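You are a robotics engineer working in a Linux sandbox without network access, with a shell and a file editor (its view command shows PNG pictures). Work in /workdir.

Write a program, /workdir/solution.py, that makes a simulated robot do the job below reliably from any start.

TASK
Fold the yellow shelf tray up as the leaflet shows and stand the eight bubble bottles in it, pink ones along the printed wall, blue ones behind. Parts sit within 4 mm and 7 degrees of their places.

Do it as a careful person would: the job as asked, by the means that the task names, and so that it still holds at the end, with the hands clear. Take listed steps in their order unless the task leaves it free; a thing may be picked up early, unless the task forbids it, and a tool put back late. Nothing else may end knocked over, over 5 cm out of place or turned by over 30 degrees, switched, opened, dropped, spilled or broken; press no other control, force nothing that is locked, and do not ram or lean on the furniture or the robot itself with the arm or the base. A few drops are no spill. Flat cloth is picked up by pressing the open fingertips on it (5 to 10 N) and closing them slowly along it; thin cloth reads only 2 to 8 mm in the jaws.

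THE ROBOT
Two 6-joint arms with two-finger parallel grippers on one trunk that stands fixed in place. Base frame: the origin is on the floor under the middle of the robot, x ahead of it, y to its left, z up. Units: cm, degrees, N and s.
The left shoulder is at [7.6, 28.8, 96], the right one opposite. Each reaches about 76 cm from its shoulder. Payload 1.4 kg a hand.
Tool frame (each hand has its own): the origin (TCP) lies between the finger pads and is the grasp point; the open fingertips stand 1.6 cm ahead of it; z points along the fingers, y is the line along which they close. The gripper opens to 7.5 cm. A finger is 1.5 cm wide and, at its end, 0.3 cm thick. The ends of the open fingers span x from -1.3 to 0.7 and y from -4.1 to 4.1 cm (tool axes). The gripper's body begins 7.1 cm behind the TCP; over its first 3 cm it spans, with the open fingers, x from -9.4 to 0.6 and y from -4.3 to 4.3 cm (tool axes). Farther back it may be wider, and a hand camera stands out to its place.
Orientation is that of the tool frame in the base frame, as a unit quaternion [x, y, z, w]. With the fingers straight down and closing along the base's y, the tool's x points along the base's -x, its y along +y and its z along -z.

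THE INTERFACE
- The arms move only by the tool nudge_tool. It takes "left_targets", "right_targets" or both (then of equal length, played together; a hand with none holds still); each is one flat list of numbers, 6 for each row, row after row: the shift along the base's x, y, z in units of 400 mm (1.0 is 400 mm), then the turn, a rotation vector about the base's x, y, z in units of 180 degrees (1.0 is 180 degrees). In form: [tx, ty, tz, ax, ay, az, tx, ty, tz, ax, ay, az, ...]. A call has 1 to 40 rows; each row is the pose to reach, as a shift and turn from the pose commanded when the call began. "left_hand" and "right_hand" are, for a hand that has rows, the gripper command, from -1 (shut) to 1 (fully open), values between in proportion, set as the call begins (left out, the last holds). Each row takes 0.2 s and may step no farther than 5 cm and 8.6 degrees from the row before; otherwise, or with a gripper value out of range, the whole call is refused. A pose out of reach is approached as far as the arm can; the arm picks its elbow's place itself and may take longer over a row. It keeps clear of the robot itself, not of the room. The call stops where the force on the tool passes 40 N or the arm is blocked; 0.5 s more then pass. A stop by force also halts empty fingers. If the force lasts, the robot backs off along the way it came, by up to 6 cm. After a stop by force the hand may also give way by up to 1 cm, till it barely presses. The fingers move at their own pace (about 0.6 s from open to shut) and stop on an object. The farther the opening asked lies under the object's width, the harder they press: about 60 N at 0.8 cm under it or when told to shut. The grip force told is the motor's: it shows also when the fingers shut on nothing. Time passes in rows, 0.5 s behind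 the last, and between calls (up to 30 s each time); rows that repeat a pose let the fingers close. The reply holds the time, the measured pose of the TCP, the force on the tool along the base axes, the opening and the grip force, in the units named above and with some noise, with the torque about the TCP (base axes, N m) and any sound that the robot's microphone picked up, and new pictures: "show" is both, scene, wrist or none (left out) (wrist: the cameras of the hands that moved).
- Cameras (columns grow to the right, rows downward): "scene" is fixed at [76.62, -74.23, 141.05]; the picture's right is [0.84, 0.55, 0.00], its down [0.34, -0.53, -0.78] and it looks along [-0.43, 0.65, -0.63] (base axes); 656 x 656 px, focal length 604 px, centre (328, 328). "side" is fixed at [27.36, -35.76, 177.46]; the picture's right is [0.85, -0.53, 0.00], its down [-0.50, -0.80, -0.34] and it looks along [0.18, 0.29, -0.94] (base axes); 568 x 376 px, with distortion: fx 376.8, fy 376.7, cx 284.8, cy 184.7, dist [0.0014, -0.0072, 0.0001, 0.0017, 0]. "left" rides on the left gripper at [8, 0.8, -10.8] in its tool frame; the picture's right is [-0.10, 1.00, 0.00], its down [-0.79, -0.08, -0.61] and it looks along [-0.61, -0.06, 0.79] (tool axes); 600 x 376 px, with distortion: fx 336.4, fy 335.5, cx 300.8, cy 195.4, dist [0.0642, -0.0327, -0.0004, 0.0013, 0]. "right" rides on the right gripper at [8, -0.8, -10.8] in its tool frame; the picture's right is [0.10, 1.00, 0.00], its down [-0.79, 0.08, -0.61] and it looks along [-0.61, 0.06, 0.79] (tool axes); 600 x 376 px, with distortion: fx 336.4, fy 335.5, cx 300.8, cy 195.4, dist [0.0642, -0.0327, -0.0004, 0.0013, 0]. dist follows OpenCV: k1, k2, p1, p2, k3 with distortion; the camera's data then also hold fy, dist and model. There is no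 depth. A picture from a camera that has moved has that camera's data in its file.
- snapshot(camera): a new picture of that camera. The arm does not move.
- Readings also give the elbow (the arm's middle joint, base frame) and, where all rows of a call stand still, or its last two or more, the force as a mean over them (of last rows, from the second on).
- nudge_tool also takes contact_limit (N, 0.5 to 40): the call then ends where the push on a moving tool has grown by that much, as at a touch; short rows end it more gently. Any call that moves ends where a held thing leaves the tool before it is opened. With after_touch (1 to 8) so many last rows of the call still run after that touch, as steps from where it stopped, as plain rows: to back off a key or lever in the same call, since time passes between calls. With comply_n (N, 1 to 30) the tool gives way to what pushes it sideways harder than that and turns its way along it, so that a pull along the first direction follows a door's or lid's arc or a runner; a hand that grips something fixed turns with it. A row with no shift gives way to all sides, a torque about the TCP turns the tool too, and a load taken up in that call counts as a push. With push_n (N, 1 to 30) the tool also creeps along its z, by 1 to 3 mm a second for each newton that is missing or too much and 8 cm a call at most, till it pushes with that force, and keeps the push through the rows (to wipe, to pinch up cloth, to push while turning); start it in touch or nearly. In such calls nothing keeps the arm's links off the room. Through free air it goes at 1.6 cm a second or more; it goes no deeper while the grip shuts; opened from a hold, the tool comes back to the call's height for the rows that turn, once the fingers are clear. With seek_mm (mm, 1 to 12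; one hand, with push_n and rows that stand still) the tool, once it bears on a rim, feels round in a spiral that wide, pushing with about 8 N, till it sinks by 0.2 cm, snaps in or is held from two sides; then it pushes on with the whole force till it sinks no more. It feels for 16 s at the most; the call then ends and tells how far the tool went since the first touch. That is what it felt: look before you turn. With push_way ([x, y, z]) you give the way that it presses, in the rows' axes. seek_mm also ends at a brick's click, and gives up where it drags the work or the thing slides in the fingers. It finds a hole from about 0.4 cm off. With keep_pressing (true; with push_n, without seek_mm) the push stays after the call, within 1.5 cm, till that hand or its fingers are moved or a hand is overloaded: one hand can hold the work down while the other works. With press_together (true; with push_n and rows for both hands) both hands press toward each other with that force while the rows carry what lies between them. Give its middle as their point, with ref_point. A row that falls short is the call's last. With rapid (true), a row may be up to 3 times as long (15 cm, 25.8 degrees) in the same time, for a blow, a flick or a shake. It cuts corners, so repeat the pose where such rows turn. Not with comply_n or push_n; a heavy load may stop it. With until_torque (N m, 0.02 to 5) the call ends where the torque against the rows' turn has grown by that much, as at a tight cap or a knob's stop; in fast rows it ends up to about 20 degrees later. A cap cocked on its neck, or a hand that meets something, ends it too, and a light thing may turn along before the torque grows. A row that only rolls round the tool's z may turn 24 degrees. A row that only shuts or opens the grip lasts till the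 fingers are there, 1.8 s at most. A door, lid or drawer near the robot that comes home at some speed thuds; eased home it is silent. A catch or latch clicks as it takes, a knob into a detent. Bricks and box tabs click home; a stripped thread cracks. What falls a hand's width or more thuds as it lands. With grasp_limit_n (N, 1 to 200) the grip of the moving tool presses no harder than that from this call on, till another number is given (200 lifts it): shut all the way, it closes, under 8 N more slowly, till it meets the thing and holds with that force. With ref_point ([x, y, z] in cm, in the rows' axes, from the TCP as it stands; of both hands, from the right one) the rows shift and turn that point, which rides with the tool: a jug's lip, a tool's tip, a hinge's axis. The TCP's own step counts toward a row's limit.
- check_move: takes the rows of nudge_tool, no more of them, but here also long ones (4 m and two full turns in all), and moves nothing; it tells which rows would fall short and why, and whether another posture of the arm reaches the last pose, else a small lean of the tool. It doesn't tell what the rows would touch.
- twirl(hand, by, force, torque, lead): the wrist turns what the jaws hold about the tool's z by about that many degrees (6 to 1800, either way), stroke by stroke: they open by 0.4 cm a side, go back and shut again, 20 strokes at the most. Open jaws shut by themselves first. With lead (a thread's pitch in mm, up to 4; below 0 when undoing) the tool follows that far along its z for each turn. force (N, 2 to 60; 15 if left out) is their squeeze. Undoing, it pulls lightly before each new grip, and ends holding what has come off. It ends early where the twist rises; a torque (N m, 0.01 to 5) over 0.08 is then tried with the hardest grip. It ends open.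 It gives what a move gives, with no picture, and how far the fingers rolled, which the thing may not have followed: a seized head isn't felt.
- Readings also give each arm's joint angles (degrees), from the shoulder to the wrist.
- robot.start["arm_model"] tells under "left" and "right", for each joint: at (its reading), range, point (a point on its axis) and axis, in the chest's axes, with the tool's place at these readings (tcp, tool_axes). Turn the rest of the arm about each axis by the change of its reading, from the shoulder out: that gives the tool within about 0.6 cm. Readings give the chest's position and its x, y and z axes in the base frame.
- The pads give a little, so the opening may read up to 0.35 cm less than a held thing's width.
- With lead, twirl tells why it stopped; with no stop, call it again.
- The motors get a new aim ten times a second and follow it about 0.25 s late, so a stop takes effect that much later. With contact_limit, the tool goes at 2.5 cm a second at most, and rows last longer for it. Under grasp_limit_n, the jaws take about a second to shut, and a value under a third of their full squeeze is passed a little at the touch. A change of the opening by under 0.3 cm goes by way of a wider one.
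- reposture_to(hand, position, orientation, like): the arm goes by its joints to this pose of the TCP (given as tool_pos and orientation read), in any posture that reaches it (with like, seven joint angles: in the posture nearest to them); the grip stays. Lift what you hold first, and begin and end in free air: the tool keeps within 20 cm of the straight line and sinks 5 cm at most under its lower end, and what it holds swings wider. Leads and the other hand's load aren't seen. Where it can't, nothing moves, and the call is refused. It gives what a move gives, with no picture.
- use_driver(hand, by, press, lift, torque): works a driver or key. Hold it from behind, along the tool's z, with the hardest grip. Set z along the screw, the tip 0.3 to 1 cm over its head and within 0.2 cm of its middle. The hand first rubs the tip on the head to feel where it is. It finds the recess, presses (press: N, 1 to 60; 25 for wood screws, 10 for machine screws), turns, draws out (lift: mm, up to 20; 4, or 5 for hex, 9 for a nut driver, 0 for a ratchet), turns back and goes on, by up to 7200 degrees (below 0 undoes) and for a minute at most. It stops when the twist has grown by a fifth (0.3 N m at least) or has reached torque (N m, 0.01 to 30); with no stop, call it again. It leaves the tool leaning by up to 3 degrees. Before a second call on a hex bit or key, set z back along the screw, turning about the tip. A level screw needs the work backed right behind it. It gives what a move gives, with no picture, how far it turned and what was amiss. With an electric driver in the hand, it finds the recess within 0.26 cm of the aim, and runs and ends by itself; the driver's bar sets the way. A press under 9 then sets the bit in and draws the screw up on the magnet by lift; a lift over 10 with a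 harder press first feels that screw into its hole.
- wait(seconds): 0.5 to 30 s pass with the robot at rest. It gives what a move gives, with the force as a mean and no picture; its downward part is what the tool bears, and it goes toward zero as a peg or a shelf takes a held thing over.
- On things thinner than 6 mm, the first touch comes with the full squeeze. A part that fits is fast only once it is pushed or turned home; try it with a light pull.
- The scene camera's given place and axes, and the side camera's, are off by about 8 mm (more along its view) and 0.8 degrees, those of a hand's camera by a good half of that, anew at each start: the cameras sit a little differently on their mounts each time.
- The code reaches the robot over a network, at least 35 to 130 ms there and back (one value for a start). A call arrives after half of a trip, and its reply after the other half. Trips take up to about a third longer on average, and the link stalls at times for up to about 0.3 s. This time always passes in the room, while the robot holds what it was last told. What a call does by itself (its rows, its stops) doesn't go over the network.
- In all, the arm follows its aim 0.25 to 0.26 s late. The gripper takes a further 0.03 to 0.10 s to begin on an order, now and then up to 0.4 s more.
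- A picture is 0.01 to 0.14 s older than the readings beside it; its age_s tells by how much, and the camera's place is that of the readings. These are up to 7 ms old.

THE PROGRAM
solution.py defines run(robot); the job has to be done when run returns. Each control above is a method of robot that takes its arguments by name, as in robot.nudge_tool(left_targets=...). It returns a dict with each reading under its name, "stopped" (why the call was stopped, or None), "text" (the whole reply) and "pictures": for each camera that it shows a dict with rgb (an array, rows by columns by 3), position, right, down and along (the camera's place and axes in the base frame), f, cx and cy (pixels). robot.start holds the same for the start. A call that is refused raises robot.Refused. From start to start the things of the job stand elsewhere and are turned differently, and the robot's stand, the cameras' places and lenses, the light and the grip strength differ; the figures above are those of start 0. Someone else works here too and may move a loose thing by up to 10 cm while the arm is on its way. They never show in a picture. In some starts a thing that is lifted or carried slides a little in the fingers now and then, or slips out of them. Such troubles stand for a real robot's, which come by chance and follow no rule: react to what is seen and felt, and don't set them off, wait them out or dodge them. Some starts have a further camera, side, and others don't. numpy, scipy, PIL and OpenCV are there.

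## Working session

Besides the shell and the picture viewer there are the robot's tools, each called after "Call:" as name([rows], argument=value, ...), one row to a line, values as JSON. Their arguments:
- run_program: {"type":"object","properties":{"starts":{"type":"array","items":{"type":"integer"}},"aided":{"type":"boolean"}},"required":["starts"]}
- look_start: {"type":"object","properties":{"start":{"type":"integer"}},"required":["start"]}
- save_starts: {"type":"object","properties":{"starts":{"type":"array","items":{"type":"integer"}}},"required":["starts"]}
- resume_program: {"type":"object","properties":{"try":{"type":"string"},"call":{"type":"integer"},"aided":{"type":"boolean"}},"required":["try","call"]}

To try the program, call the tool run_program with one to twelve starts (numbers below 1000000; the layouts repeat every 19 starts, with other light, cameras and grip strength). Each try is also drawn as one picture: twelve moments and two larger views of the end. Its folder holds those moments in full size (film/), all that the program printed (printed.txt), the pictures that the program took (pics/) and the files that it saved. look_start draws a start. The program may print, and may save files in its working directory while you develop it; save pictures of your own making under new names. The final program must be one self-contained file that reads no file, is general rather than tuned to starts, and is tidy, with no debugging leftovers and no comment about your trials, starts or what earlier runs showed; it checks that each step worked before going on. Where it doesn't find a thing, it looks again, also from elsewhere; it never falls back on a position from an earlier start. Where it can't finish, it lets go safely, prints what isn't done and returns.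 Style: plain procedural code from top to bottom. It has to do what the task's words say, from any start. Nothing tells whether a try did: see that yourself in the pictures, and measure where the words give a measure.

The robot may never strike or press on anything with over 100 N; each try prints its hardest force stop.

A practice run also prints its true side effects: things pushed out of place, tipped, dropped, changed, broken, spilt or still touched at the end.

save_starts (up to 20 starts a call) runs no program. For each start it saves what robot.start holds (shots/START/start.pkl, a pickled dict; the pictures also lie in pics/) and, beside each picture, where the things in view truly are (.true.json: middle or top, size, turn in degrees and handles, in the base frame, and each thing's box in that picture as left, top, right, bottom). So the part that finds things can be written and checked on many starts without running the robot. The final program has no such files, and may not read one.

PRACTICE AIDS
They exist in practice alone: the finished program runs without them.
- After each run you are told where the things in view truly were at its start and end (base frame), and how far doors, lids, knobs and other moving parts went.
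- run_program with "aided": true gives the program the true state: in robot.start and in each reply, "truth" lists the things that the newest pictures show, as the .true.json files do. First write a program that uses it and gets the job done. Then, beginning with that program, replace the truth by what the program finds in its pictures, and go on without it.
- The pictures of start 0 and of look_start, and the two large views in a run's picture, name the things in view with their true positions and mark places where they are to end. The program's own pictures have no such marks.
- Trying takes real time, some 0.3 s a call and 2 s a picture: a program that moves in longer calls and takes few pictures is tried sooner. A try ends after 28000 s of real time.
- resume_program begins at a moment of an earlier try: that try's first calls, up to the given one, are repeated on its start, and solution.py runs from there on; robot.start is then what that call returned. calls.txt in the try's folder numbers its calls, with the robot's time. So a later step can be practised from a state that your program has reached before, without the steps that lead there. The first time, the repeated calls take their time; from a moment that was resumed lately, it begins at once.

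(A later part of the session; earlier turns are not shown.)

Call:
run_program(starts=[222,223,224,225,226,227,228,229,230], aided=true)

```text
start 222: the program ran to its end; ended at 1169 s after 867 calls; force stops 1, the hardest at 40 N; side effects: none; picture: runs/133_start222/film.png
truly, at the start (base frame, cm): yellow shelf tray middle [36.8, 2.6, 74.1], turned -97.0 degrees; small bubble bottle middle [22.1, 28.5, 79.9], turned 174.0 degrees; small bubble bottle middle [23.3, -21.9, 79.9], turned 23.0 degrees; small bubble bottle middle [25.0, 42.1, 79.9], turned 6.0 degrees; small bubble bottle middle [24.1, -30.9, 79.9], turned 80.0 degrees; small bubble bottle middle [39.7, -32.1, 79.9], turned 12.0 degrees; small bubble bottle middle [44.0, 31.3, 79.9], turned 16.0 degrees; small bubble bottle middle [30.8, -37.1, 79.9], turned 7.0 degrees; small bubble bottle middle [30.7, 27.5, 79.9], turned 150.0 degrees; yellow shelf tray left front ear middle [30.6, 16.0, 74.1], turned to -0.0 degrees (shut 90.0, open 0.0); yellow shelf tray left outer wall middle [38.4, 15.5, 74.1], turned to 0.0 degrees (shut 90.0, open 0.0); yellow shelf tray left wall top middle [38.7, 18.2, 74.1], turned to -0.0 degrees (shut 90.0, open 0.0); yellow shelf tray front wall middle [28.9, 3.5, 74.1], turned to -0.0 degrees (shut 90.0, open 0.0); yellow shelf tray left inner wall middle [39.0, 21.0, 74.1], turned to -0.0 degrees (shut 90.0, open 0.0); yellow shelf tray left back ear middle [46.0, 14.1, 74.1], turned to 0.0 degrees (shut 90.0, open 0.0); yellow shelf tray right inner wall middle [34.6, -15.8, 74.1], turned to -0.0 degrees (shut 90.0, open 0.0)
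truly, at the end (base frame, cm): yellow shelf tray middle [39.6, 1.6, 74.1], turned -90.0 degrees; small bubble bottle middle [22.1, 28.5, 79.9], turned 174.0 degrees; small bubble bottle middle [38.4, -42.8, 79.9], turned 1.0 degrees; small bubble bottle middle [25.0, 42.1, 79.9], turned 6.0 degrees; small bubble bottle middle [31.0, -45.3, 79.9], turned 52.0 degrees; small bubble bottle middle [40.0, -35.3, 79.9], turned 6.0 degrees; small bubble bottle middle [44.6, 34.6, 79.9], turned 21.0 degrees; small bubble bottle middle [30.8, -37.1, 79.9], turned 7.0 degrees; small bubble bottle middle [33.7, 35.2, 79.9], turned 167.0 degrees; yellow shelf tray left wall top middle [39.7, 11.8, 79.0], turned to 93.1 degrees (shut 90.0, open 0.0); yellow shelf tray left front ear middle [36.6, 11.8, 76.5], turned to 89.4 degrees (shut 90.0, open 0.0); yellow shelf tray left outer wall middle [39.7, 12.1, 76.6], turned to 89.4 degrees (shut 90.0, open 0.0); yellow shelf tray left inner wall middle [39.7, 11.4, 76.6], turned to 86.0 degrees (shut 90.0, open 0.0); yellow shelf tray left back ear middle [43.0, 11.7, 76.6], turned to 89.4 degrees (shut 90.0, open 0.0); yellow shelf tray right wall top middle [39.6, -8.7, 79.0], turned to 92.8 degrees (shut 90.0, open 0.0); yellow shelf tray right front ear middle [36.4, -8.6, 76.5], turned to 89.4 degrees (shut 90.0, open 0.0)
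truly, parts that move: yellow shelf tray left front ear turns from 90 (shut) to 0 (open) degrees: -0 at the start, -5.7 to 150.3 on the way, 89.4 at the end; yellow shelf tray left outer wall turns from 90 (shut) to 0 (open) degrees: 0 at the start, 0 to 90.7 on the way, 89.4 at the end; yellow shelf tray left wall top turns from 90 (shut) to 0 (open) degrees: -0 at the start, -0.1 to 98.3 on the way, 93.1 at the end; yellow shelf tray front wall turns from 90 (shut) to 0 (open) degrees: -0 at the start, -0 to 144.1 on the way, 88.3 at the end; yellow shelf tray left inner wall turns from 90 (shut) to 0 (open) degrees: -0 at the start, -0.1 to 109.7 on the way, 86 at the end; yellow shelf tray left back ear turns from 90 (shut) to 0 (open) degrees: 0 at the start, -8.8 to 168.2 on the way, 89.4 at the end; yellow shelf tray right inner wall turns from 90 (shut) to 0 (open) degrees: -0 at the start, -0 to 106.9 on the way, 86.4 at the end; yellow shelf tray right wall top turns from 90 (shut) to 0 (open) degrees: -0 at the start, -0.1 to 97.7 on the way, 92.8 at the end
@182 RETRY begin_walls () stopped in row 8 (left hand): F at 40 N 
@598 RETRY fill_next () a bottle was not where it had been seen
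@621 recount {'blue': 0, 'pink': 0}
@651 RETRY fill_next () a bottle was not where it had been seen
@674 recount {'blue': 0, 'pink': 0}
@704 RETRY fill_next () a bottle was not where it had been seen
@727 recount {'blue': 0, 'pink': 0}
@757 RETRY fill_next () a bottle was not where it had been seen
@780 recount {'blue': 0, 'pink': 0}
@810 RETRY fill_next () a bottle was not where it had been seen
@833 recount {'blue': 0, 'pink': 0}
@863 RETRY fill_next () a bottle was not where it had been seen
@863 TROUBLE a bottle was not where it had been seen
WORST 34.57

start 223: the program ran to its end; ended at 1578 s after 915 calls; force stops 0; side effects: none; picture: runs/133_start223/film.png
truly, at the start (base frame, cm): yellow shelf tray middle [36.7, 7.4, 74.1], turned -78.0 degrees; small bubble bottle middle [33.3, 34.7, 79.9], turned 3.0 degrees; small bubble bottle middle [26.6, -20.0, 79.9], turned 32.0 degrees; small bubble bottle middle [27.5, 41.5, 79.9], turned 152.0 degrees; small bubble bottle middle [31.0, -33.0, 79.9], turned 67.0 degrees; small bubble bottle middle [34.7, -21.2, 79.9], turned -70.0 degrees; small bubble bottle middle [51.7, 29.9, 79.9], turned 14.0 degrees; small bubble bottle middle [49.3, -18.3, 79.9], turned -18.0 degrees; small bubble bottle middle [53.3, 49.0, 79.9], turned 21.0 degrees; yellow shelf tray right front ear middle [31.8, -6.5, 74.1], turned to 0.0 degrees (shut 90.0, open 0.0); yellow shelf tray left front ear middle [26.4, 18.0, 74.1], turned to -0.0 degrees (shut 90.0, open 0.0); yellow shelf tray right outer wall middle [39.5, -5.3, 74.1], turned to 0.0 degrees (shut 90.0, open 0.0); yellow shelf tray front wall middle [29.0, 5.7, 74.1], turned to -0.0 degrees (shut 90.0, open 0.0); yellow shelf tray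 right wall top middle [40.1, -8.0, 74.1], turned to -0.0 degrees (shut 90.0, open 0.0); yellow shelf tray left outer wall middle [33.9, 20.1, 74.1], turned to 0.0 degrees (shut 90.0, open 0.0); yellow shelf tray right inner wall middle [40.7, -10.7, 74.1], turned to -0.0 degrees (shut 90.0, open 0.0)
truly, at the end (base frame, cm): yellow shelf tray middle [41.0, 1.8, 74.1], turned -90.0 degrees; small bubble bottle middle [43.4, 4.3, 80.2], turned -8.0 degrees; small bubble bottle middle [43.6, -5.3, 80.2], turned 7.0 degrees; small bubble bottle middle [43.3, 9.0, 80.2], turned 117.0 degrees; small bubble bottle middle [43.6, -0.6, 80.2], turned 77.0 degrees; small bubble bottle middle [38.5, -0.6, 80.2], turned -86.0 degrees; small bubble bottle middle [38.5, 4.3, 80.2], turned 13.0 degrees; small bubble bottle middle [38.6, -5.3, 80.2], turned -32.0 degrees; small bubble bottle middle [38.6, 8.9, 80.2], turned -2.0 degrees; yellow shelf tray left wall top middle [41.0, 12.0, 79.0], turned to 92.3 degrees (shut 90.0, open 0.0); yellow shelf tray left front ear middle [37.8, 12.0, 76.5], turned to 89.4 degrees (shut 90.0, open 0.0); yellow shelf tray left outer wall middle [41.0, 12.4, 76.6], turned to 89.4 degrees (shut 90.0, open 0.0); yellow shelf tray left inner wall middle [41.0, 11.7, 76.6], turned to 86.8 degrees (shut 90.0, open 0.0); yellow shelf tray right wall top middle [41.0, -8.4, 79.1], turned to 86.8 degrees (shut 90.0, open 0.0); yellow shelf tray left back ear middle [44.1, 12.0, 76.4], turned to 89.5 degrees (shut 90.0, open 0.0); yellow shelf tray right front ear middle [37.8, -8.4, 76.5], turned to 89.4 degrees (shut 90.0, open 0.0)
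truly, parts that move: yellow shelf tray right front ear turns from 90 (shut) to 0 (open) degrees: 0 at the start, -6.6 to 145.5 on the way, 89.4 at the end; yellow shelf tray left front ear turns from 90 (shut) to 0 (open) degrees: -0 at the start, -17.9 to 150.8 on the way, 89.4 at the end; yellow shelf tray right outer wall turns from 90 (shut) to 0 (open) degrees: 0 at the start, 0 to 90.6 on the way, 89.4 at the end; yellow shelf tray front wall turns from 90 (shut) to 0 (open) degrees: -0 at the start, -0 to 144.5 on the way, 88.5 at the end; yellow shelf tray right wall top turns from 90 (shut) to 0 (open) degrees: -0 at the start, -0 to 98.7 on the way, 86.8 at the end; yellow shelf tray left outer wall turns from 90 (shut) to 0 (open) degrees: 0 at the start, 0 to 90.6 on the way, 89.4 at the end; yellow shelf tray right inner wall turns from 90 (shut) to 0 (open) degrees: -0 at the start, -0 to 109.6 on the way, 92.4 at the end; yellow shelf tray left inner wall turns from 90 (shut) to 0 (open) degrees: -0 at the start, -0 to 111.4 on the way, 86.8 at the end
WORST 0.25

start 224: the program ran to its end; ended at 1408 s after 857 calls; force stops 0; side effects: none; picture: runs/133_start224/film.png
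truly, at the start (base frame, cm): yellow shelf tray middle [50.7, -2.4, 74.1], turned -97.0 degrees; small bubble bottle middle [35.7, 20.1, 79.9], turned -3.0 degrees; small bubble bottle middle [36.6, -32.6, 79.9], turned 19.0 degrees; small bubble bottle middle [40.0, 32.3, 79.9], turned 72.0 degrees; small bubble bottle middle [36.7, -45.6, 79.9], turned -94.0 degrees; small bubble bottle middle [53.4, -32.4, 79.9], turned -51.0 degrees; small bubble bottle middle [53.1, 24.0, 79.9], turned -92.0 degrees; small bubble bottle middle [53.3, -42.9, 79.9], turned 21.0 degrees; small bubble bottle middle [62.8, 25.9, 79.9], turned 76.0 degrees; yellow shelf tray left front ear middle [44.5, 11.0, 74.1], turned to -0.0 degrees (shut 90.0, open 0.0); yellow shelf tray right inner wall middle [48.6, -20.8, 74.1], turned to -0.0 degrees (shut 90.0, open 0.0); yellow shelf tray left inner wall middle [52.9, 16.0, 74.1], turned to -0.0 degrees (shut 90.0, open 0.0)
truly, at the end (base frame, cm): yellow shelf tray middle [42.0, 2.1, 74.1], turned -89.0 degrees; small bubble bottle middle [44.4, 9.2, 80.2], turned 15.0 degrees; small bubble bottle middle [44.4, -0.3, 80.2], turned 26.0 degrees; small bubble bottle middle [44.6, 4.4, 80.2], turned 68.0 degrees; small bubble bottle middle [44.7, -4.9, 80.2], turned -66.0 degrees; small bubble bottle middle [39.5, -0.4, 80.2], turned -46.0 degrees; small bubble bottle middle [39.6, 4.5, 80.2], turned -85.0 degrees; small bubble bottle middle [39.8, -5.1, 80.2], turned 39.0 degrees; small bubble bottle middle [39.5, 9.2, 80.2], turned 79.0 degrees; yellow shelf tray left wall top middle [41.9, 12.3, 79.0], turned to 92.9 degrees (shut 90.0, open 0.0); yellow shelf tray left front ear middle [38.7, 12.3, 76.5], turned to 89.4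 degrees (shut 90.0, open 0.0); yellow shelf tray left outer wall middle [41.9, 12.7, 76.6], turned to 89.4 degrees (shut 90.0, open 0.0); yellow shelf tray left inner wall middle [41.9, 11.9, 76.6], turned to 86.3 degrees (shut 90.0, open 0.0); yellow shelf tray right wall top middle [42.2, -8.1, 79.0], turned to 93.0 degrees (shut 90.0, open 0.0); yellow shelf tray left back ear middle [45.2, 12.4, 76.6], turned to 89.4 degrees (shut 90.0, open 0.0); yellow shelf tray right front ear middle [39.0, -8.1, 76.5], turned to 89.4 degrees (shut 90.0, open 0.0)
truly, parts that move: yellow shelf tray left front ear turns from 90 (shut) to 0 (open) degrees: -0 at the start, -6.2 to 152.1 on the way, 89.4 at the end; yellow shelf tray right inner wall turns from 90 (shut) to 0 (open) degrees: -0 at the start, -0 to 110.2 on the way, 86.2 at the end; yellow shelf tray left inner wall turns from 90 (shut) to 0 (open) degrees: -0 at the start, -0 to 110.7 on the way, 86.3 at the end; yellow shelf tray right front ear turns from 90 (shut) to 0 (open) degrees: 0 at the start, -17.5 to 153 on the way, 89.4 at the end; yellow shelf tray right wall top turns from 90 (shut) to 0 (open) degrees: -0 at the start, -0.1 to 98.4 on the way, 93 at the end; yellow shelf tray right outer wall turns from 90 (shut) to 0 (open) degrees: 0 at the start, 0 to 90.5 on the way, 89.4 at the end; yellow shelf tray left wall top turns from 90 (shut) to 0 (open) degrees: -0 at the start, -0 to 98.1 on the way, 92.9 at the end; yellow shelf tray front wall turns from 90 (shut) to 0 (open) degrees: -0 at the start, -0 to 144.3 on the way, 88.4 at the end
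WORST 0.23

start 225: the program ran to its end; ended at 1528 s after 926 calls; force stops 2, the hardest at 40 N; side effects: none; picture: runs/133_start225/film.png
truly, at the start (base frame, cm): yellow shelf tray middle [36.7, -2.9, 74.1], turned -114.0 degrees; small bubble bottle middle [30.9, 24.4, 79.9], turned 30.0 degrees; small bubble bottle middle [32.6, -31.3, 79.9], turned 12.0 degrees; small bubble bottle middle [32.9, 38.2, 79.9], turned 30.0 degrees; small bubble bottle middle [32.3, -44.1, 79.9], turned 22.0 degrees; small bubble bottle middle [44.0, -29.8, 79.9], turned -2.0 degrees; small bubble bottle middle [47.7, 17.5, 79.9], turned 2.0 degrees; small bubble bottle middle [40.3, -44.4, 79.9], turned 46.0 degrees; small bubble bottle middle [38.6, 30.6, 79.9], turned 65.0 degrees; lane divider middle [40.6, -91.0, 80.5], turned -90.0 degrees; yellow shelf tray left inner wall middle [44.4, 13.9, 74.1], turned to -0.0 degrees (shut 90.0, open 0.0); sign holder middle [40.6, 84.0, 75.0], turned 0.0 degrees; lane divider middle [40.6, -93.7, 80.5], turned -90.0 degrees; yellow shelf tray left front ear middle [34.8, 11.7, 74.1], turned to -0.0 degrees (shut 90.0, open 0.0); yellow shelf tray right inner wall middle [29.1, -19.8, 74.1], turned to -0.0 degrees (shut 90.0, open 0.0); yellow shelf tray left wall top middle [43.2, 11.4, 74.2], turned to -0.0 degrees (shut 90.0, open 0.0)
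truly, at the end (base frame, cm): yellow shelf tray middle [40.0, 1.9, 74.1], turned -90.0 degrees; small bubble bottle middle [42.7, 4.2, 80.2], turned 42.0 degrees; small bubble bottle middle [42.6, -0.4, 80.2], turned 15.0 degrees; small bubble bottle middle [42.7, 9.0, 80.2], turned 13.0 degrees; small bubble bottle middle [42.5, -5.2, 80.2], turned 51.0 degrees; small bubble bottle middle [37.5, -0.4, 80.2], turned -1.0 degrees; small bubble bottle middle [37.6, 9.0, 80.2], turned 17.0 degrees; small bubble bottle middle [37.4, -5.4, 80.2], turned 68.0 degrees; small bubble bottle middle [37.5, 4.4, 80.2], turned 63.0 degrees; yellow shelf tray left wall top middle [40.1, 12.1, 79.1], turned to 88.4 degrees (shut 90.0, open 0.0); yellow shelf tray left front ear middle [36.9, 12.1, 76.5], turned to 89.4 degrees (shut 90.0, open 0.0); yellow shelf tray left outer wall middle [40.1, 12.4, 76.6], turned to 89.4 degrees (shut 90.0, open 0.0); yellow shelf tray left inner wall middle [40.1, 11.7, 76.7], turned to 90.8 degrees (shut 90.0, open 0.0); yellow shelf tray left back ear middle [43.3, 12.1, 76.6], turned to 89.4 degrees (shut 90.0, open 0.0); yellow shelf tray right wall top middle [40.0, -8.3, 79.0], turned to 92.1 degrees (shut 90.0, open 0.0); yellow shelf tray right front ear middle [36.8, -8.3, 76.5], turned to 89.4 degrees (shut 90.0, open 0.0)
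truly, parts that move: yellow shelf tray left inner wall turns from 90 (shut) to 0 (open) degrees: -0 at the start, -0.1 to 111.3 on the way, 90.8 at the end; yellow shelf tray left front ear turns from 90 (shut) to 0 (open) degrees: -0 at the start, -7.3 to 152.9 on the way, 89.4 at the end; yellow shelf tray right inner wall turns from 90 (shut) to 0 (open) degrees: -0 at the start, -0.1 to 111.5 on the way, 87.1 at the end; yellow shelf tray left wall top turns from 90 (shut) to 0 (open) degrees: -0 at the start, -0.1 to 98.7 on the way, 88.4 at the end; yellow shelf tray right wall top turns from 90 (shut) to 0 (open) degrees: -0 at the start, -0.1 to 98.3 on the way, 92.1 at the end; yellow shelf tray right outer wall turns from 90 (shut) to 0 (open) degrees: 0 at the start, 0 to 90.5 on the way, 89.4 at the end; yellow shelf tray right back ear turns from 90 (shut) to 0 (open) degrees: 0 at the start, -21.7 to 138.4 on the way, 89.4 at the end; yellow shelf tray right front ear turns from 90 (shut) to 0 (open) degrees: 0 at the start, -18.6 to 148.3 on the way, 89.4 at the end
@160 RETRY begin_walls () stopped in row 3 (left hand): F at 40 N 
@326 RETRY raise_wall ('right', 1) stopped in row 3 (left hand): F at 40 N 
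WORST 0.18

start 226: the program ran to its end; ended at 1500 s after 905 calls; force stops 1, the hardest at 40 N; side effects: none; picture: runs/133_start226/film.png
truly, at the start (base frame, cm): yellow shelf tray middle [51.9, -10.3, 74.1], turned -89.0 degrees; small bubble bottle middle [42.8, 19.6, 79.9], turned 73.0 degrees; small bubble bottle middle [41.8, -38.3, 79.9], turned 18.0 degrees; small bubble bottle middle [37.8, 31.7, 79.9], turned 5.0 degrees; small bubble bottle middle [46.4, -52.6, 79.9], turned 73.0 degrees; small bubble bottle middle [49.1, -38.1, 79.9], turned -24.0 degrees; small bubble bottle middle [60.8, 14.3, 79.9], turned -23.0 degrees; small bubble bottle middle [62.7, -47.3, 79.9], turned 112.0 degrees; small bubble bottle middle [44.7, 26.9, 79.9], turned 32.0 degrees; yellow shelf tray right front ear middle [44.3, -23.0, 74.1], turned to 0.0 degrees (shut 90.0, open 0.0); yellow shelf tray right inner wall middle [52.2, -28.8, 74.1], turned to -0.0 degrees (shut 90.0, open 0.0); yellow shelf tray right wall top middle [52.1, -26.1, 74.1], turned to -0.0 degrees (shut 90.0, open 0.0); yellow shelf tray right outer wall middle [52.1, -23.3, 74.1], turned to 0.0 degrees (shut 90.0, open 0.0); yellow shelf tray front wall middle [43.9, -10.4, 74.1], turned to -0.0 degrees (shut 90.0, open 0.0); yellow shelf tray right back ear middle [59.8, -22.7, 74.1], turned to -0.0 degrees (shut 90.0, open 0.0); yellow shelf tray back wall middle [59.8, -10.1, 74.1], turned to -0.0 degrees (shut 90.0, open 0.0)
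truly, at the end (base frame, cm): yellow shelf tray middle [41.9, 1.8, 74.1], turned -90.0 degrees; small bubble bottle middle [44.5, 8.9, 80.2], turned 87.0 degrees; small bubble bottle middle [44.4, -0.7, 80.2], turned 31.0 degrees; small bubble bottle middle [44.5, 4.2, 80.2], turned 1.0 degrees; small bubble bottle middle [44.4, -5.4, 80.2], turned 102.0 degrees; small bubble bottle middle [39.2, -0.7, 80.2], turned -13.0 degrees; small bubble bottle middle [39.4, 9.0, 80.2], turned -10.0 degrees; small bubble bottle middle [39.4, -5.2, 80.2], turned 130.0 degrees; small bubble bottle middle [39.3, 4.3, 80.2], turned 35.0 degrees; yellow shelf tray left wall top middle [41.9, 12.0, 79.0], turned to 91.2 degrees (shut 90.0, open 0.0); yellow shelf tray left front ear middle [38.7, 12.0, 76.5], turned to 89.4 degrees (shut 90.0, open 0.0); yellow shelf tray left outer wall middle [41.9, 12.3, 76.6], turned to 89.4 degrees (shut 90.0, open 0.0); yellow shelf tray left inner wall middle [41.9, 11.6, 76.6], turned to 87.9 degrees (shut 90.0, open 0.0); yellow shelf tray right wall top middle [41.8, -8.4, 79.0], turned to 90.2 degrees (shut 90.0, open 0.0); yellow shelf tray right front ear middle [38.7, -8.4, 76.5], turned to 89.4 degrees (shut 90.0, open 0.0); yellow shelf tray left back ear middle [45.1, 12.0, 76.6], turned to 89.4 degrees (shut 90.0, open 0.0)
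truly, parts that move: yellow shelf tray right front ear turns from 90 (shut) to 0 (open) degrees: 0 at the start, -18.7 to 152.5 on the way, 89.4 at the end; yellow shelf tray right inner wall turns from 90 (shut) to 0 (open) degrees: -0 at the start, -0 to 110.1 on the way, 89 at the end; yellow shelf tray right wall top turns from 90 (shut) to 0 (open) degrees: -0 at the start, -0.1 to 98 on the way, 90.2 at the end; yellow shelf tray right outer wall turns from 90 (shut) to 0 (open) degrees: 0 at the start, 0 to 90.5 on the way, 89.4 at the end; yellow shelf tray front wall turns from 90 (shut) to 0 (open) degrees: -0 at the start, -0 to 144.8 on the way, 88.4 at the end; yellow shelf tray right back ear turns from 90 (shut) to 0 (open) degrees: -0 at the start, -22.7 to 141.6 on the way, 89.4 at the end; yellow shelf tray back wall turns from 90 (shut) to 0 (open) degrees: -0 at the start, -0 to 146.3 on the way, 86.7 at the end; yellow shelf tray left inner wall turns from 90 (shut) to 0 (open) degrees: -0 at the start, -0 to 109.9 on the way, 87.9 at the end
@154 RETRY begin_walls () the left arm cannot reach [46.2 -3.8 77.4]
@296 RETRY raise_wall ('right', 1) stopped in row 4 (left hand): F at 40 N 
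WORST 0.21

start 227: the program ran to its end; ended at 1453 s after 827 calls; force stops 0; side effects: none; picture: runs/133_start227/film.png
truly, at the start (base frame, cm): yellow shelf tray middle [37.7, -10.1, 74.1], turned -69.0 degrees; small bubble bottle middle [37.6, 20.0, 79.9], turned -171.0 degrees; small bubble bottle middle [35.7, -40.1, 79.9], turned 20.0 degrees; small bubble bottle middle [33.1, 29.6, 79.9], turned 43.0 degrees; small bubble bottle middle [32.1, -52.9, 79.9], turned 39.0 degrees; small bubble bottle middle [57.5, -33.6, 79.9], turned 7.0 degrees; small bubble bottle middle [50.0, 17.3, 79.9], turned -33.0 degrees; small bubble bottle middle [43.8, -41.3, 79.9], turned 14.0 degrees; small bubble bottle middle [48.4, 30.6, 79.9], turned 125.0 degrees; yellow shelf tray left inner wall middle [31.1, 7.2, 74.1], turned to -0.0 degrees (shut 90.0, open 0.0); yellow shelf tray front wall middle [30.4, -12.9, 74.1], turned to -0.0 degrees (shut 90.0, open 0.0); yellow shelf tray left wall top middle [32.0, 4.6, 74.1], turned to -0.0 degrees (shut 90.0, open 0.0); yellow shelf tray left front ear middle [26.0, -1.2, 74.1], turned to -0.0 degrees (shut 90.0, open 0.0); yellow shelf tray left outer wall middle [33.1, 2.0, 74.1], turned to 0.0 degrees (shut 90.0, open 0.0); yellow shelf tray right front ear middle [35.0, -24.6, 74.1], turned to 0.0 degrees (shut 90.0, open 0.0); yellow shelf tray left back ear middle [40.5, 4.4, 74.1], turned to 0.0 degrees (shut 90.0, open 0.0)
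truly, at the end (base frame, cm): yellow shelf tray middle [40.3, 2.3, 74.1], turned -89.0 degrees; small bubble bottle middle [42.9, 4.8, 80.2], turned -154.0 degrees; small bubble bottle middle [42.9, -0.2, 80.2], turned 44.0 degrees; small bubble bottle middle [42.8, 9.3, 80.2], turned 44.0 degrees; small bubble bottle middle [42.9, -5.0, 80.2], turned 81.0 degrees; small bubble bottle middle [37.8, -0.4, 80.2], turned 13.0 degrees; small bubble bottle middle [37.9, 9.4, 80.2], turned -17.0 degrees; small bubble bottle middle [38.0, -4.9, 80.2], turned 33.0 degrees; small bubble bottle middle [37.8, 4.7, 80.2], turned 124.0 degrees; yellow shelf tray left wall top middle [40.2, 12.5, 79.0], turned to 92.3 degrees (shut 90.0, open 0.0); yellow shelf tray left front ear middle [37.0, 12.4, 76.5], turned to 89.4 degrees (shut 90.0, open 0.0); yellow shelf tray left outer wall middle [40.2, 12.8, 76.6], turned to 89.4 degrees (shut 90.0, open 0.0); yellow shelf tray left inner wall middle [40.2, 12.1, 76.6], turned to 86.9 degrees (shut 90.0, open 0.0); yellow shelf tray right wall top middle [40.5, -8.0, 79.0], turned to 91.1 degrees (shut 90.0, open 0.0); yellow shelf tray left back ear middle [43.4, 12.5, 76.6], turned to 89.4 degrees (shut 90.0, open 0.0); yellow shelf tray right front ear middle [37.3, -8.0, 76.5], turned to 89.4 degrees (shut 90.0, open 0.0)
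truly, parts that move: yellow shelf tray left inner wall turns from 90 (shut) to 0 (open) degrees: -0 at the start, -0 to 110.8 on the way, 86.9 at the end; yellow shelf tray front wall turns from 90 (shut) to 0 (open) degrees: -0 at the start, -0 to 143.9 on the way, 88.5 at the end; yellow shelf tray left wall top turns from 90 (shut) to 0 (open) degrees: -0 at the start, -0 to 98.4 on the way, 92.3 at the end; yellow shelf tray left front ear turns from 90 (shut) to 0 (open) degrees: -0 at the start, -5.3 to 151.6 on the way, 89.4 at the end; yellow shelf tray left outer wall turns from 90 (shut) to 0 (open) degrees: 0 at the start, 0 to 90.6 on the way, 89.4 at the end; yellow shelf tray right front ear turns from 90 (shut) to 0 (open) degrees: 0 at the start, -16.5 to 151.4 on the way, 89.4 at the end; yellow shelf tray left back ear turns from 90 (shut) to 0 (open) degrees: 0 at the start, -10.2 to 140.2 on the way, 89.4 at the end; yellow shelf tray right inner wall turns from 90 (shut) to 0 (open) degrees: -0 at the start, -0 to 109.9 on the way, 88 at the end
WORST 0.28

start 228: the program ran to its end; ended at 1517 s after 867 calls; force stops 0; side effects: none; picture: runs/133_start228/film.png
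truly, at the start (base frame, cm): yellow shelf tray middle [44.0, -1.8, 74.1], turned -108.0 degrees; small bubble bottle middle [41.3, 25.5, 79.9], turned 4.0 degrees; small bubble bottle middle [42.9, -30.2, 79.9], turned 167.0 degrees; small bubble bottle middle [44.5, 34.3, 79.9], turned 35.0 degrees; small bubble bottle middle [36.6, -38.7, 79.9], turned 72.0 degrees; small bubble bottle middle [56.8, -29.0, 79.9], turned 7.0 degrees; small bubble bottle middle [49.6, 22.2, 79.9], turned -28.0 degrees; small bubble bottle middle [58.8, -42.8, 79.9], turned 13.0 degrees; small bubble bottle middle [63.6, 21.7, 79.9], turned 69.0 degrees; yellow shelf tray left front ear middle [40.6, 12.5, 74.1], turned to -0.0 degrees (shut 90.0, open 0.0); yellow shelf tray right inner wall middle [38.2, -19.4, 74.1], turned to -0.0 degrees (shut 90.0, open 0.0); yellow shelf tray left inner wall middle [49.8, 15.8, 74.1], turned to -0.0 degrees (shut 90.0, open 0.0); yellow shelf tray right wall top middle [39.0, -16.8, 74.1], turned to -0.0 degrees (shut 90.0, open 0.0); yellow shelf tray left wall top middle [49.0, 13.2, 74.1], turned to -0.0 degrees (shut 90.0, open 0.0)
truly, at the end (base frame, cm): yellow shelf tray middle [42.6, 1.9, 74.1], turned -90.0 degrees; small bubble bottle middle [45.2, 8.9, 80.2], turned 10.0 degrees; small bubble bottle middle [45.2, -0.5, 80.2], turned 167.0 degrees; small bubble bottle middle [45.3, 4.3, 80.2], turned 27.0 degrees; small bubble bottle middle [45.0, -5.3, 80.2], turned 89.0 degrees; small bubble bottle middle [40.1, -0.4, 80.2], turned 7.0 degrees; small bubble bottle middle [40.2, 9.2, 80.2], turned -19.0 degrees; small bubble bottle middle [40.1, -5.2, 80.2], turned 28.0 degrees; small bubble bottle middle [40.3, 4.3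, 80.2], turned 75.0 degrees; yellow shelf tray left wall top middle [42.6, 12.1, 79.0], turned to 91.7 degrees (shut 90.0, open 0.0); yellow shelf tray left front ear middle [39.5, 12.1, 76.5], turned to 89.4 degrees (shut 90.0, open 0.0); yellow shelf tray left outer wall middle [42.6, 12.5, 76.6], turned to 89.4 degrees (shut 90.0, open 0.0); yellow shelf tray left inner wall middle [42.6, 11.8, 76.6], turned to 87.5 degrees (shut 90.0, open 0.0); yellow shelf tray right wall top middle [42.5, -8.3, 79.0], turned to 91.9 degrees (shut 90.0, open 0.0); yellow shelf tray left back ear middle [45.9, 12.1, 76.6], turned to 89.4 degrees (shut 90.0, open 0.0); yellow shelf tray right front ear middle [39.4, -8.3, 76.5], turned to 89.4 degrees (shut 90.0, open 0.0)
truly, parts that move: yellow shelf tray left front ear turns from 90 (shut) to 0 (open) degrees: -0 at the start, -17.2 to 146.6 on the way, 89.4 at the end; yellow shelf tray right inner wall turns from 90 (shut) to 0 (open) degrees: -0 at the start, -0 to 104.8 on the way, 87.3 at the end; yellow shelf tray left inner wall turns from 90 (shut) to 0 (open) degrees: -0 at the start, -0 to 106.7 on the way, 87.5 at the end; yellow shelf tray right wall top turns from 90 (shut) to 0 (open) degrees: -0 at the start, -0 to 98.2 on the way, 91.9 at the end; yellow shelf tray left wall top turns from 90 (shut) to 0 (open) degrees: -0 at the start, -0 to 97.9 on the way, 91.7 at the end; yellow shelf tray right front ear turns from 90 (shut) to 0 (open) degrees: 0 at the start, -6 to 151.4 on the way, 89.4 at the end; yellow shelf tray right outer wall turns from 90 (shut) to 0 (open) degrees: 0 at the start, 0 to 90.5 on the way, 89.4 at the end; yellow shelf tray right back ear turns from 90 (shut) to 0 (open) degrees: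 -0 at the start, -10 to 144.2 on the way, 89.4 at the end
@208 RETRY begin_walls () the left arm cannot reach [41.8  5.  77.4]
WORST 0.25

start 229: the program ran to its end; ended at 1495 s after 860 calls; force stops 0; side effects: none; picture: runs/133_start229/film.png
truly, at the start (base frame, cm): yellow shelf tray middle [44.5, -2.1, 74.1], turned -109.0 degrees; small bubble bottle middle [36.2, 18.0, 79.9], turned 18.0 degrees; small bubble bottle middle [37.3, -36.8, 79.9], turned 17.0 degrees; small bubble bottle middle [40.6, 32.6, 79.9], turned -108.0 degrees; small bubble bottle middle [42.5, -44.1, 79.9], turned 63.0 degrees; small bubble bottle middle [47.4, -34.2, 79.9], turned 60.0 degrees; small bubble bottle middle [54.5, 26.1, 79.9], turned -2.0 degrees; small bubble bottle middle [59.7, -33.3, 79.9], turned 111.0 degrees; small bubble bottle middle [64.0, 30.8, 79.9], turned 67.0 degrees; yellow shelf tray right inner wall middle [38.4, -19.6, 74.1], turned to -0.0 degrees (shut 90.0, open 0.0); yellow shelf tray right wall top middle [39.3, -17.0, 74.1], turned to -0.0 degrees (shut 90.0, open 0.0); yellow shelf tray right outer wall middle [40.2, -14.4, 74.1], turned to 0.0 degrees (shut 90.0, open 0.0); yellow shelf tray right front ear middle [33.0, -11.3, 74.1], turned to 0.0 degrees (shut 90.0, open 0.0); yellow shelf tray right back ear middle [47.7, -16.5, 74.1], turned to -0.0 degrees (shut 90.0, open 0.0); yellow shelf tray front wall middle [37.1, 0.5, 74.1], turned to -0.0 degrees (shut 90.0, open 0.0); yellow shelf tray back wall middle [52.0, -4.7, 74.1], turned to -0.0 degrees (shut 90.0, open 0.0)
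truly, at the end (base frame, cm): yellow shelf tray middle [41.8, 1.7, 74.1], turned -90.0 degrees; small bubble bottle middle [44.3, 8.9, 80.2], turned 40.0 degrees; small bubble bottle middle [44.4, -0.6, 80.2], turned 30.0 degrees; small bubble bottle middle [44.4, 4.2, 80.2], turned -113.0 degrees; small bubble bottle middle [44.3, -5.4, 80.2], turned 86.0 degrees; small bubble bottle middle [39.3, -0.8, 80.2], turned 67.0 degrees; small bubble bottle middle [39.3, 4.1, 80.2], turned 2.0 degrees; small bubble bottle middle [39.3, -5.4, 80.2], turned 115.0 degrees; small bubble bottle middle [39.4, 9.0, 80.2], turned 65.0 degrees; yellow shelf tray left wall top middle [41.8, 11.9, 79.0], turned to 93.2 degrees (shut 90.0, open 0.0); yellow shelf tray left front ear middle [38.7, 11.9, 76.5], turned to 89.4 degrees (shut 90.0, open 0.0); yellow shelf tray left outer wall middle [41.8, 12.3, 76.6], turned to 89.4 degrees (shut 90.0, open 0.0); yellow shelf tray left inner wall middle [41.8, 11.6, 76.6], turned to 85.9 degrees (shut 90.0, open 0.0); yellow shelf tray right wall top middle [41.8, -8.5, 79.0], turned to 92.3 degrees (shut 90.0, open 0.0); yellow shelf tray right front ear middle [38.7, -8.5, 76.5], turned to 89.4 degrees (shut 90.0, open 0.0); yellow shelf tray right outer wall middle [41.8, -8.8, 76.6], turned to 89.4 degrees (shut 90.0, open 0.0)
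truly, parts that move: yellow shelf tray right inner wall turns from 90 (shut) to 0 (open) degrees: -0 at the start, -0 to 110.4 on the way, 86.9 at the end; yellow shelf tray right wall top turns from 90 (shut) to 0 (open) degrees: -0 at the start, -0 to 97.9 on the way, 92.3 at the end; yellow shelf tray right outer wall turns from 90 (shut) to 0 (open) degrees: 0 at the start, 0 to 90.5 on the way, 89.4 at the end; yellow shelf tray right front ear turns from 90 (shut) to 0 (open) degrees: 0 at the start, -5.4 to 151.6 on the way, 89.4 at the end; yellow shelf tray right back ear turns from 90 (shut) to 0 (open) degrees: -0 at the start, -9.7 to 140.9 on the way, 89.4 at the end; yellow shelf tray front wall turns from 90 (shut) to 0 (open) degrees: -0 at the start, -0 to 144 on the way, 88.7 at the end; yellow shelf tray back wall turns from 90 (shut) to 0 (open) degrees: -0 at the start, -0 to 146.2 on the way, 86.1 at the end; yellow shelf tray left front ear turns from 90 (shut) to 0 (open) degrees: -0 at the start, -16.7 to 147.4 on the way, 89.4 at the end
WORST 0.18

start 230: the program ran to its end; ended at 1623 s after 968 calls; force stops 0; side effects: none; picture: runs/133_start230/film.png
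truly, at the start (base frame, cm): yellow shelf tray middle [36.9, 9.8, 74.1], turned -101.0 degrees; small bubble bottle middle [25.3, 26.3, 79.9], turned 12.0 degrees; small bubble bottle middle [28.5, -23.7, 79.9], turned 19.0 degrees; small bubble bottle middle [26.9, 47.7, 79.9], turned 22.0 degrees; small bubble bottle middle [26.2, -33.8, 79.9], turned 56.0 degrees; small bubble bottle middle [42.7, -20.7, 79.9], turned -128.0 degrees; small bubble bottle middle [48.4, 27.0, 79.9], turned -2.0 degrees; small bubble bottle middle [33.6, -32.7, 79.9], turned -72.0 degrees; small bubble bottle middle [43.5, 39.9, 79.9], turned 129.0 degrees; yellow shelf tray right inner wall middle [33.4, -8.4, 74.1], turned to -0.0 degrees (shut 90.0, open 0.0); yellow shelf tray right wall top middle [33.9, -5.7, 74.1], turned to -0.0 degrees (shut 90.0, open 0.0); yellow shelf tray right back ear middle [42.2, -4.0, 74.1], turned to -0.0 degrees (shut 90.0, open 0.0); yellow shelf tray right outer wall middle [34.4, -3.0, 74.1], turned to 0.0 degrees (shut 90.0, open 0.0); yellow shelf tray left inner wall middle [40.4, 28.0, 74.1], turned to -0.0 degrees (shut 90.0, open 0.0); yellow shelf tray left wall top middle [39.9, 25.3, 74.1], turned to -0.0 degrees (shut 90.0, open 0.0); yellow shelf tray left front ear middle [31.7, 23.6, 74.1], turned to -0.0 degrees (shut 90.0, open 0.0)
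truly, at the end (base frame, cm): yellow shelf tray middle [42.3, 2.0, 74.1], turned -90.0 degrees; small bubble bottle middle [44.8, 4.5, 80.2], turned 23.0 degrees; small bubble bottle middle [44.9, -0.2, 80.2], turned 4.0 degrees; small bubble bottle middle [44.8, 9.1, 80.2], turned -21.0 degrees; small bubble bottle middle [44.8, -5.1, 80.2], turned 64.0 degrees; small bubble bottle middle [39.7, -5.1, 80.2], turned -142.0 degrees; small bubble bottle middle [39.8, 4.5, 80.2], turned 1.0 degrees; small bubble bottle middle [39.7, -0.4, 80.2], turned -63.0 degrees; small bubble bottle middle [39.8, 9.2, 80.2], turned 113.0 degrees; yellow shelf tray left wall top middle [42.4, 12.2, 79.0], turned to 90.2 degrees (shut 90.0, open 0.0); yellow shelf tray left front ear middle [39.2, 12.2, 76.5], turned to 89.4 degrees (shut 90.0, open 0.0); yellow shelf tray left outer wall middle [42.4, 12.6, 76.6], turned to 89.4 degrees (shut 90.0, open 0.0); yellow shelf tray left inner wall middle [42.4, 11.8, 76.6], turned to 89.0 degrees (shut 90.0, open 0.0); yellow shelf tray right wall top middle [42.2, -8.2, 79.0], turned to 91.2 degrees (shut 90.0, open 0.0); yellow shelf tray left back ear middle [45.5, 12.2, 76.6], turned to 89.4 degrees (shut 90.0, open 0.0); yellow shelf tray right front ear middle [39.1, -8.2, 76.5], turned to 89.4 degrees (shut 90.0, open 0.0)
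truly, parts that move: yellow shelf tray right inner wall turns from 90 (shut) to 0 (open) degrees: -0 at the start, -0 to 109.6 on the way, 88 at the end; yellow shelf tray right wall top turns from 90 (shut) to 0 (open) degrees: -0 at the start, -0 to 98.6 on the way, 91.2 at the end; yellow shelf tray right back ear turns from 90 (shut) to 0 (open) degrees: -0 at the start, -24.3 to 146.2 on the way, 89.4 at the end; yellow shelf tray right outer wall turns from 90 (shut) to 0 (open) degrees: 0 at the start, 0 to 90.6 on the way, 89.4 at the end; yellow shelf tray left inner wall turns from 90 (shut) to 0 (open) degrees: -0 at the start, -0.1 to 109.5 on the way, 89 at the end; yellow shelf tray left wall top turns from 90 (shut) to 0 (open) degrees: -0 at the start, -0 to 98.8 on the way, 90.2 at the end; yellow shelf tray left front ear turns from 90 (shut) to 0 (open) degrees: -0 at the start, -1.3 to 150.9 on the way, 89.4 at the end; yellow shelf tray left outer wall turns from 90 (shut) to 0 (open) degrees: 0 at the start, 0 to 90.6 on the way, 89.4 at the end
WORST 0.21
```

```bash
cd /workdir && tail -n 22 runs/133_start222/log.txt | cut -c1-250; ls runs/133_start222/pics | awk -F_ '$1>=592 && $1<=600' | tr '\n' ' '; grep -n "^59[4-9]\b" runs/133_start222/calls.txt | cut -c1-200
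```

```text
RETRY fill_next () a bottle was not where it had been seen

recount {'blue': 0, 'pink': 0}

bring blue [21.57 28.8 ] [26. 28.] [30.  28.5] 1.0 10 
RETRY fill_next () a bottle was not where it had been seen

recount {'blue': 0, 'pink': 0}

bring blue [21.53 28.66] [26. 28.] [30.  28.5] 1.0 10 
RETRY fill_next () a bottle was not where it had been seen

recount {'blue': 0, 'pink': 0}

bring blue [21.51 28.71] [26. 28.] [30.  28.5] 1.0 10 
RETRY fill_next () a bottle was not where it had been seen

recount {'blue': 0, 'pink': 0}

bring blue [21.55 28.79] [26. 28.] [30.  28.5] 1.0 10 
RETRY fill_next () a bottle was not where it had been seen
TROUBLE a bottle was not where it had been seen
594:594 945.2 s check_move
595:595 945.3 s check_move
596:596 945.4 s check_move
597:597 948.0 s nudge_tool
598:598 948.8 s nudge_tool
599:599 950.2 s nudge_tool
```

```bash
cd /workdir && ls runs/133_start222/pics | tail -70 | tr '\n' ' '; ls runs/133_start222/*.pkl | xargs -n1 basename | tr '\n' ' '; sed -n 597,599p runs/133_start222/calls.txt; grep -n "def snap" -A32 src/b_vision.py
```

```text
720_left.json 720_left.png 722_left.json 722_left.png 725_right.json 725_right.png 727_right.json 727_right.png 729_right.json 729_right.png 731_right.json 731_right.png 762_left.json 762_left.png 769_left.json 769_left.png 771_left.json 771_left.png 773_left.json 773_left.png 775_left.json 775_left.png 778_right.json 778_right.png 781_right.json 781_right.png 783_right.json 783_right.png 785_right.json 785_right.png 816_left.json 816_left.png 823_left.json 823_left.png 825_left.json 825_left.png 827_left.json 827_left.png 829_left.json 829_left.png 832_right.json 832_right.png 834_right.json 834_right.png 836_right.json 836_right.png 838_right.json 838_right.png 870_left.json 870_left.png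 877_left.json 877_left.png 879_left.json 879_left.png 881_left.json 881_left.png 883_left.json 883_left.png 886_right.json 886_right.png 888_right.json 888_right.png 890_right.json 890_right.png 892_right.json 892_right.png 923_left.json 923_left.png 927_scene.json 927_scene.png ck_fold_ears.pkl ck_fold_ends.pkl ck_raise_walls.pkl ck_survey.pkl grip_119.pkl grip_141.pkl grip_49.pkl grip_69.pkl grip_98.pkl jaws_101.pkl jaws_122.pkl jaws_144.pkl jaws_52.pkl jaws_72.pkl recount_621.pkl recount_674.pkl recount_727.pkl recount_780.pkl recount_833.pkl slots_568.pkl v_158.pkl v_163.pkl v_193.pkl v_198.pkl v_203.pkl v_233.pkl v_236.pkl v_241.pkl v_264.pkl v_287.pkl v_314.pkl v_317.pkl v_326.pkl v_337.pkl v_343.pkl v_354.pkl v_365.pkl v_373.pkl v_382.pkl v_392.pkl v_398.pkl v_409.pkl v_420.pkl v_428.pkl v_446.pkl v_457.pkl v_489.pkl v_497.pkl v_515.pkl v_526.pkl v_558.pkl 597 948.0 s nudge_tool
598 948.8 s nudge_tool
599 950.2 s nudge_tool
53:def snap(hand):
54-    return hand_view(hand, call("nudge_tool", **{hand + "_targets": [0.0] * 6}, show="wrist"))
55-
56-
57-def hand_camera(view, offsets=None):
58-    hand = view["hand"]
59-    return corrected(hand, view["read"], view["joints"], offsets, view["bias"]) @ S[hand]["mount"]
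60-
61-
62-FINGER = np.array([(0.7, 0, 1.7), (-0.8, 0, 1.7), (0.7, 0.4, 1.7), (0.7, 2.5, -5.1), (0.7, 0, -7.1), (0.7, 2.5, -7.1),
63-                   (-7, 0, -5.3), (-7, 2, -7.1)])
64-PALM = np.array([(x, y, z) for x in (-9.4, 0.7) for y in (-4.5, 4.5) for z in (-7.1, -12)])
65-STALK = np.array([(x, y, z) for x in (0, 10) for y in (-2.3, 2.3) for z in (-9, -14)])
66-
67-
68-def mask_hands(view):
69-    """The pixels that the robot's own hands cover."""
70-    mask, own = np.zeros(view["light"].shape, np.uint8), inverse(S[view["hand"]]["mount"])
71-    other, other_gap = view["other"]
72-    for frame, gap, parts in ((own, view["gap"], []), (inverse(hand_camera(view)) @ other, other_gap, [PALM, STALK])):
73-        for part in parts + [(FINGER + [0, gap / 2, 0]) * [1, side, 1] for side in (1, -1)]:
74-            points = apply(frame, part)
75-            if points[:, 2].max() > 3:
76-                cv2.fillConvexPoly(mask, cv2.convexHull(project(view, points).astype(np.int32)), 1)
77-    mask[int(project(view, apply(own, [(0.8, -6, -6.6), (0.8, 6, -6.6)]))[:, 1].min()):] = 1
78-    return cv2.dilate(mask, np.ones((13, 13))).astype(np.float32)
79-
80-
81-def edge_normals(view, points, tangents, outward):
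82-    """Pixels of edge points given in the camera's frame, with the edges' outward normals."""
83-    pixels = project(view, points)
84-    along = project(view, points + 0.02 * tangents) - pixels
85-    normals = unit(along[:, ::-1] * [1, -1] + 1e-9)
```

View /workdir/runs/133_start222/pics/923_left.png

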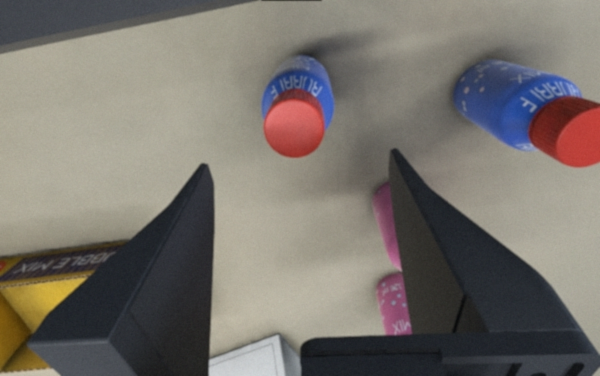

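```bash
cd /workdir && sed -n 1,56p src/b_vision.py; sed -n 1,50p src/b_w_table.py; grep -n checkpoint runs/133_start222/log.txt
```

```text
# ---------------------------------------------------------------- cameras

VIVID = 0.27


def camera_pose(picture):
    axes = np.column_stack([picture["right"], picture["down"], picture["along"]])
    return pose(picture["position"], Rotation.from_matrix(axes).as_matrix())


def project(picture, points):
    """Pixels of points given in the camera's frame."""
    depth = np.maximum(points[..., 2], 0.5)
    x, y = np.clip(points[..., 0] / depth, -9, 9), np.clip(points[..., 1] / depth, -9, 9)
    k1, k2, p1, p2, k3 = picture.get("dist", np.zeros(5))
    r = np.minimum(x * x + y * y, 1.4)
    gain = 1 + r * (k1 + r * (k2 + r * k3))
    u = picture["f"] * (x * gain + 2 * p1 * x * y + p2 * (r + 2 * x * x)) + picture["cx"]
    v = picture.get("fy", picture["f"]) * (y * gain + p1 * (r + 2 * y * y) + 2 * p2 * x * y)
    return np.stack([u, v + picture["cy"]], -1)


def sample(image, pixels, outside=np.nan):
    return ndimage.map_coordinates(image, [pixels[..., 1], pixels[..., 0]], order=1, cval=outside)


def make_view(picture):
    rgb = picture["rgb"].astype(np.float32)
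    red, green, blue = rgb[..., 0], rgb[..., 1], rgb[..., 2]
    view = dict(picture, light=rgb.max(2), pose=camera_pose(picture))
    view["shades"] = cv2.split(np.log(cv2.GaussianBlur(rgb, (0, 0), 0.8) + 15))
    around = cv2.morphologyEx(cv2.GaussianBlur(view["light"], (0, 0), 0.8), cv2.MORPH_CLOSE, np.ones((7, 7)))
    view["yellow"] = cv2.GaussianBlur(0.8 * np.minimum(red, 1.25 * green) - blue, (0, 0), 0.6) / (around + 10)
    view["card"] = (view["yellow"] > 0.27) & (green > 0.55 * red) & (green < 1.05 * red)
    for colour, strength in (("blue", blue - red), ("pink", np.minimum(red, 1.6 * blue) - green),
                             ("red", red - 0.5 * blue - np.maximum(green, blue))):
        view[colour] = cv2.GaussianBlur(strength / (view["light"] + 15), (0, 0), 0.7)
    view["bottle"] = (np.max([view[colour] for colour in ("blue", "pink", "red")], 0) > VIVID).astype(np.float32)
    return view


def hand_view(hand, reply):
    view = make_view(reply["pictures"][hand])
    view.update(hand=hand, read=reading(hand, reply), gap=reply[hand + "_finger_gap"],
                joints=np.array(reply[hand + "_joint angles"])[JOINTS], bias=S[hand]["bias"],
                other=(tool(OTHER[hand]), reply[OTHER[hand] + "_finger_gap"]))
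    if "mount" in S[hand]:
        view["covered"] = mask_hands(view)
    return view


def snap(hand):
    return hand_view(hand, call("nudge_tool", **{hand + "_targets": [0.0] * 6}, show="wrist"))




# ---------------------------------------------------------------- the table and the bottles on it

CELL = 0.5
GRID = np.stack(np.meshgrid(np.arange(6, 80, CELL), np.arange(-72, 72, CELL), [TABLE_Z], indexing="ij"), -1)[:, :, 0]
BODY_RADIUS, CAP_RADIUS, BOTTLE_HEIGHT = 2.1, 1.45, 11.8
CAP_COLOUR = {"blue": "red", "pink": "yellow"}


def seen_at(view, image, points, outside=0.0):
    """An image's values where points of the base frame fall in it."""
    points = apply(inverse(hand_camera(view)), points)
    pixels = project(view, points)
    return np.where((points[..., 2] > 3) & (sample(view["covered"], pixels, 1) < 0.5), sample(image, pixels, outside), outside)


def outside_box(points, place, depth, width):
    """How far points lie outside a rectangle that reaches so far from the middle of a tray at place."""
    return (np.abs(apply(inverse(tray_frame(place)), points)[..., :2]) - (depth, width)).max(-1)


def off_blank(points):
    return np.minimum(outside_box(points, S["place"], WALL_EDGE, EAR_EDGE),
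                      outside_box(points, S["place"], WALL_HINGE, INNER_EDGE))


def map_table(views, bottles):
    """For each grid point, the distance to the table's edge or to a thing that is not part of the job."""
    votes, outside = np.zeros(GRID.shape[:2]), off_blank(GRID)
    for hand in HANDS:
        tints = []
        for view in (view for view in views if view["hand"] == hand):
            red, green, blue = np.moveaxis(np.log(cv2.GaussianBlur(view["rgb"].astype(np.float32), (0, 0), 1.5) + 2), -1, 0)
            hidden = cv2.dilate(view["bottle"], np.ones((7, 7))) > 0
            tints.append([seen_at(view, np.where(hidden, np.nan, tint), GRID, np.nan)
                          for tint in (red - blue, 2 * green - red - blue)])
        tints = np.moveaxis(tints, 1, -1)
        around = tints[:, (outside > 1.5) & (outside < 7)].reshape(-1, 2)
        stray = np.linalg.norm(tints - np.nanmedian(around, 0), axis=-1)
        votes += (stray < 0.09).sum(0) - 0.7 * (stray >= 0.09).sum(0)
    free = (votes > 0) | (outside < 0.8)
    for bottle in bottles:
        free |= np.linalg.norm(GRID - bottle["at"], axis=-1) < BODY_RADIUS + 1.5
    free[:int(np.median(ndimage.binary_opening(free, iterations=6)[:, np.abs(GRID[0, :, 1]) < 45].argmax(0)))] = False
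    labels, _ = ndimage.label(~free)
    free |= np.bincount(labels.ravel())[labels] < 20 / CELL ** 2
    labels, _ = ndimage.label(ndimage.binary_opening(free, iterations=3))
    return ndimage.distance_transform_edt(labels == labels.flat[outside.argmin()]) * CELL

3:checkpoint survey call 37
43:checkpoint raise_walls call 314
74:checkpoint fold_ears call 423
101:checkpoint fold_ends call 561
```

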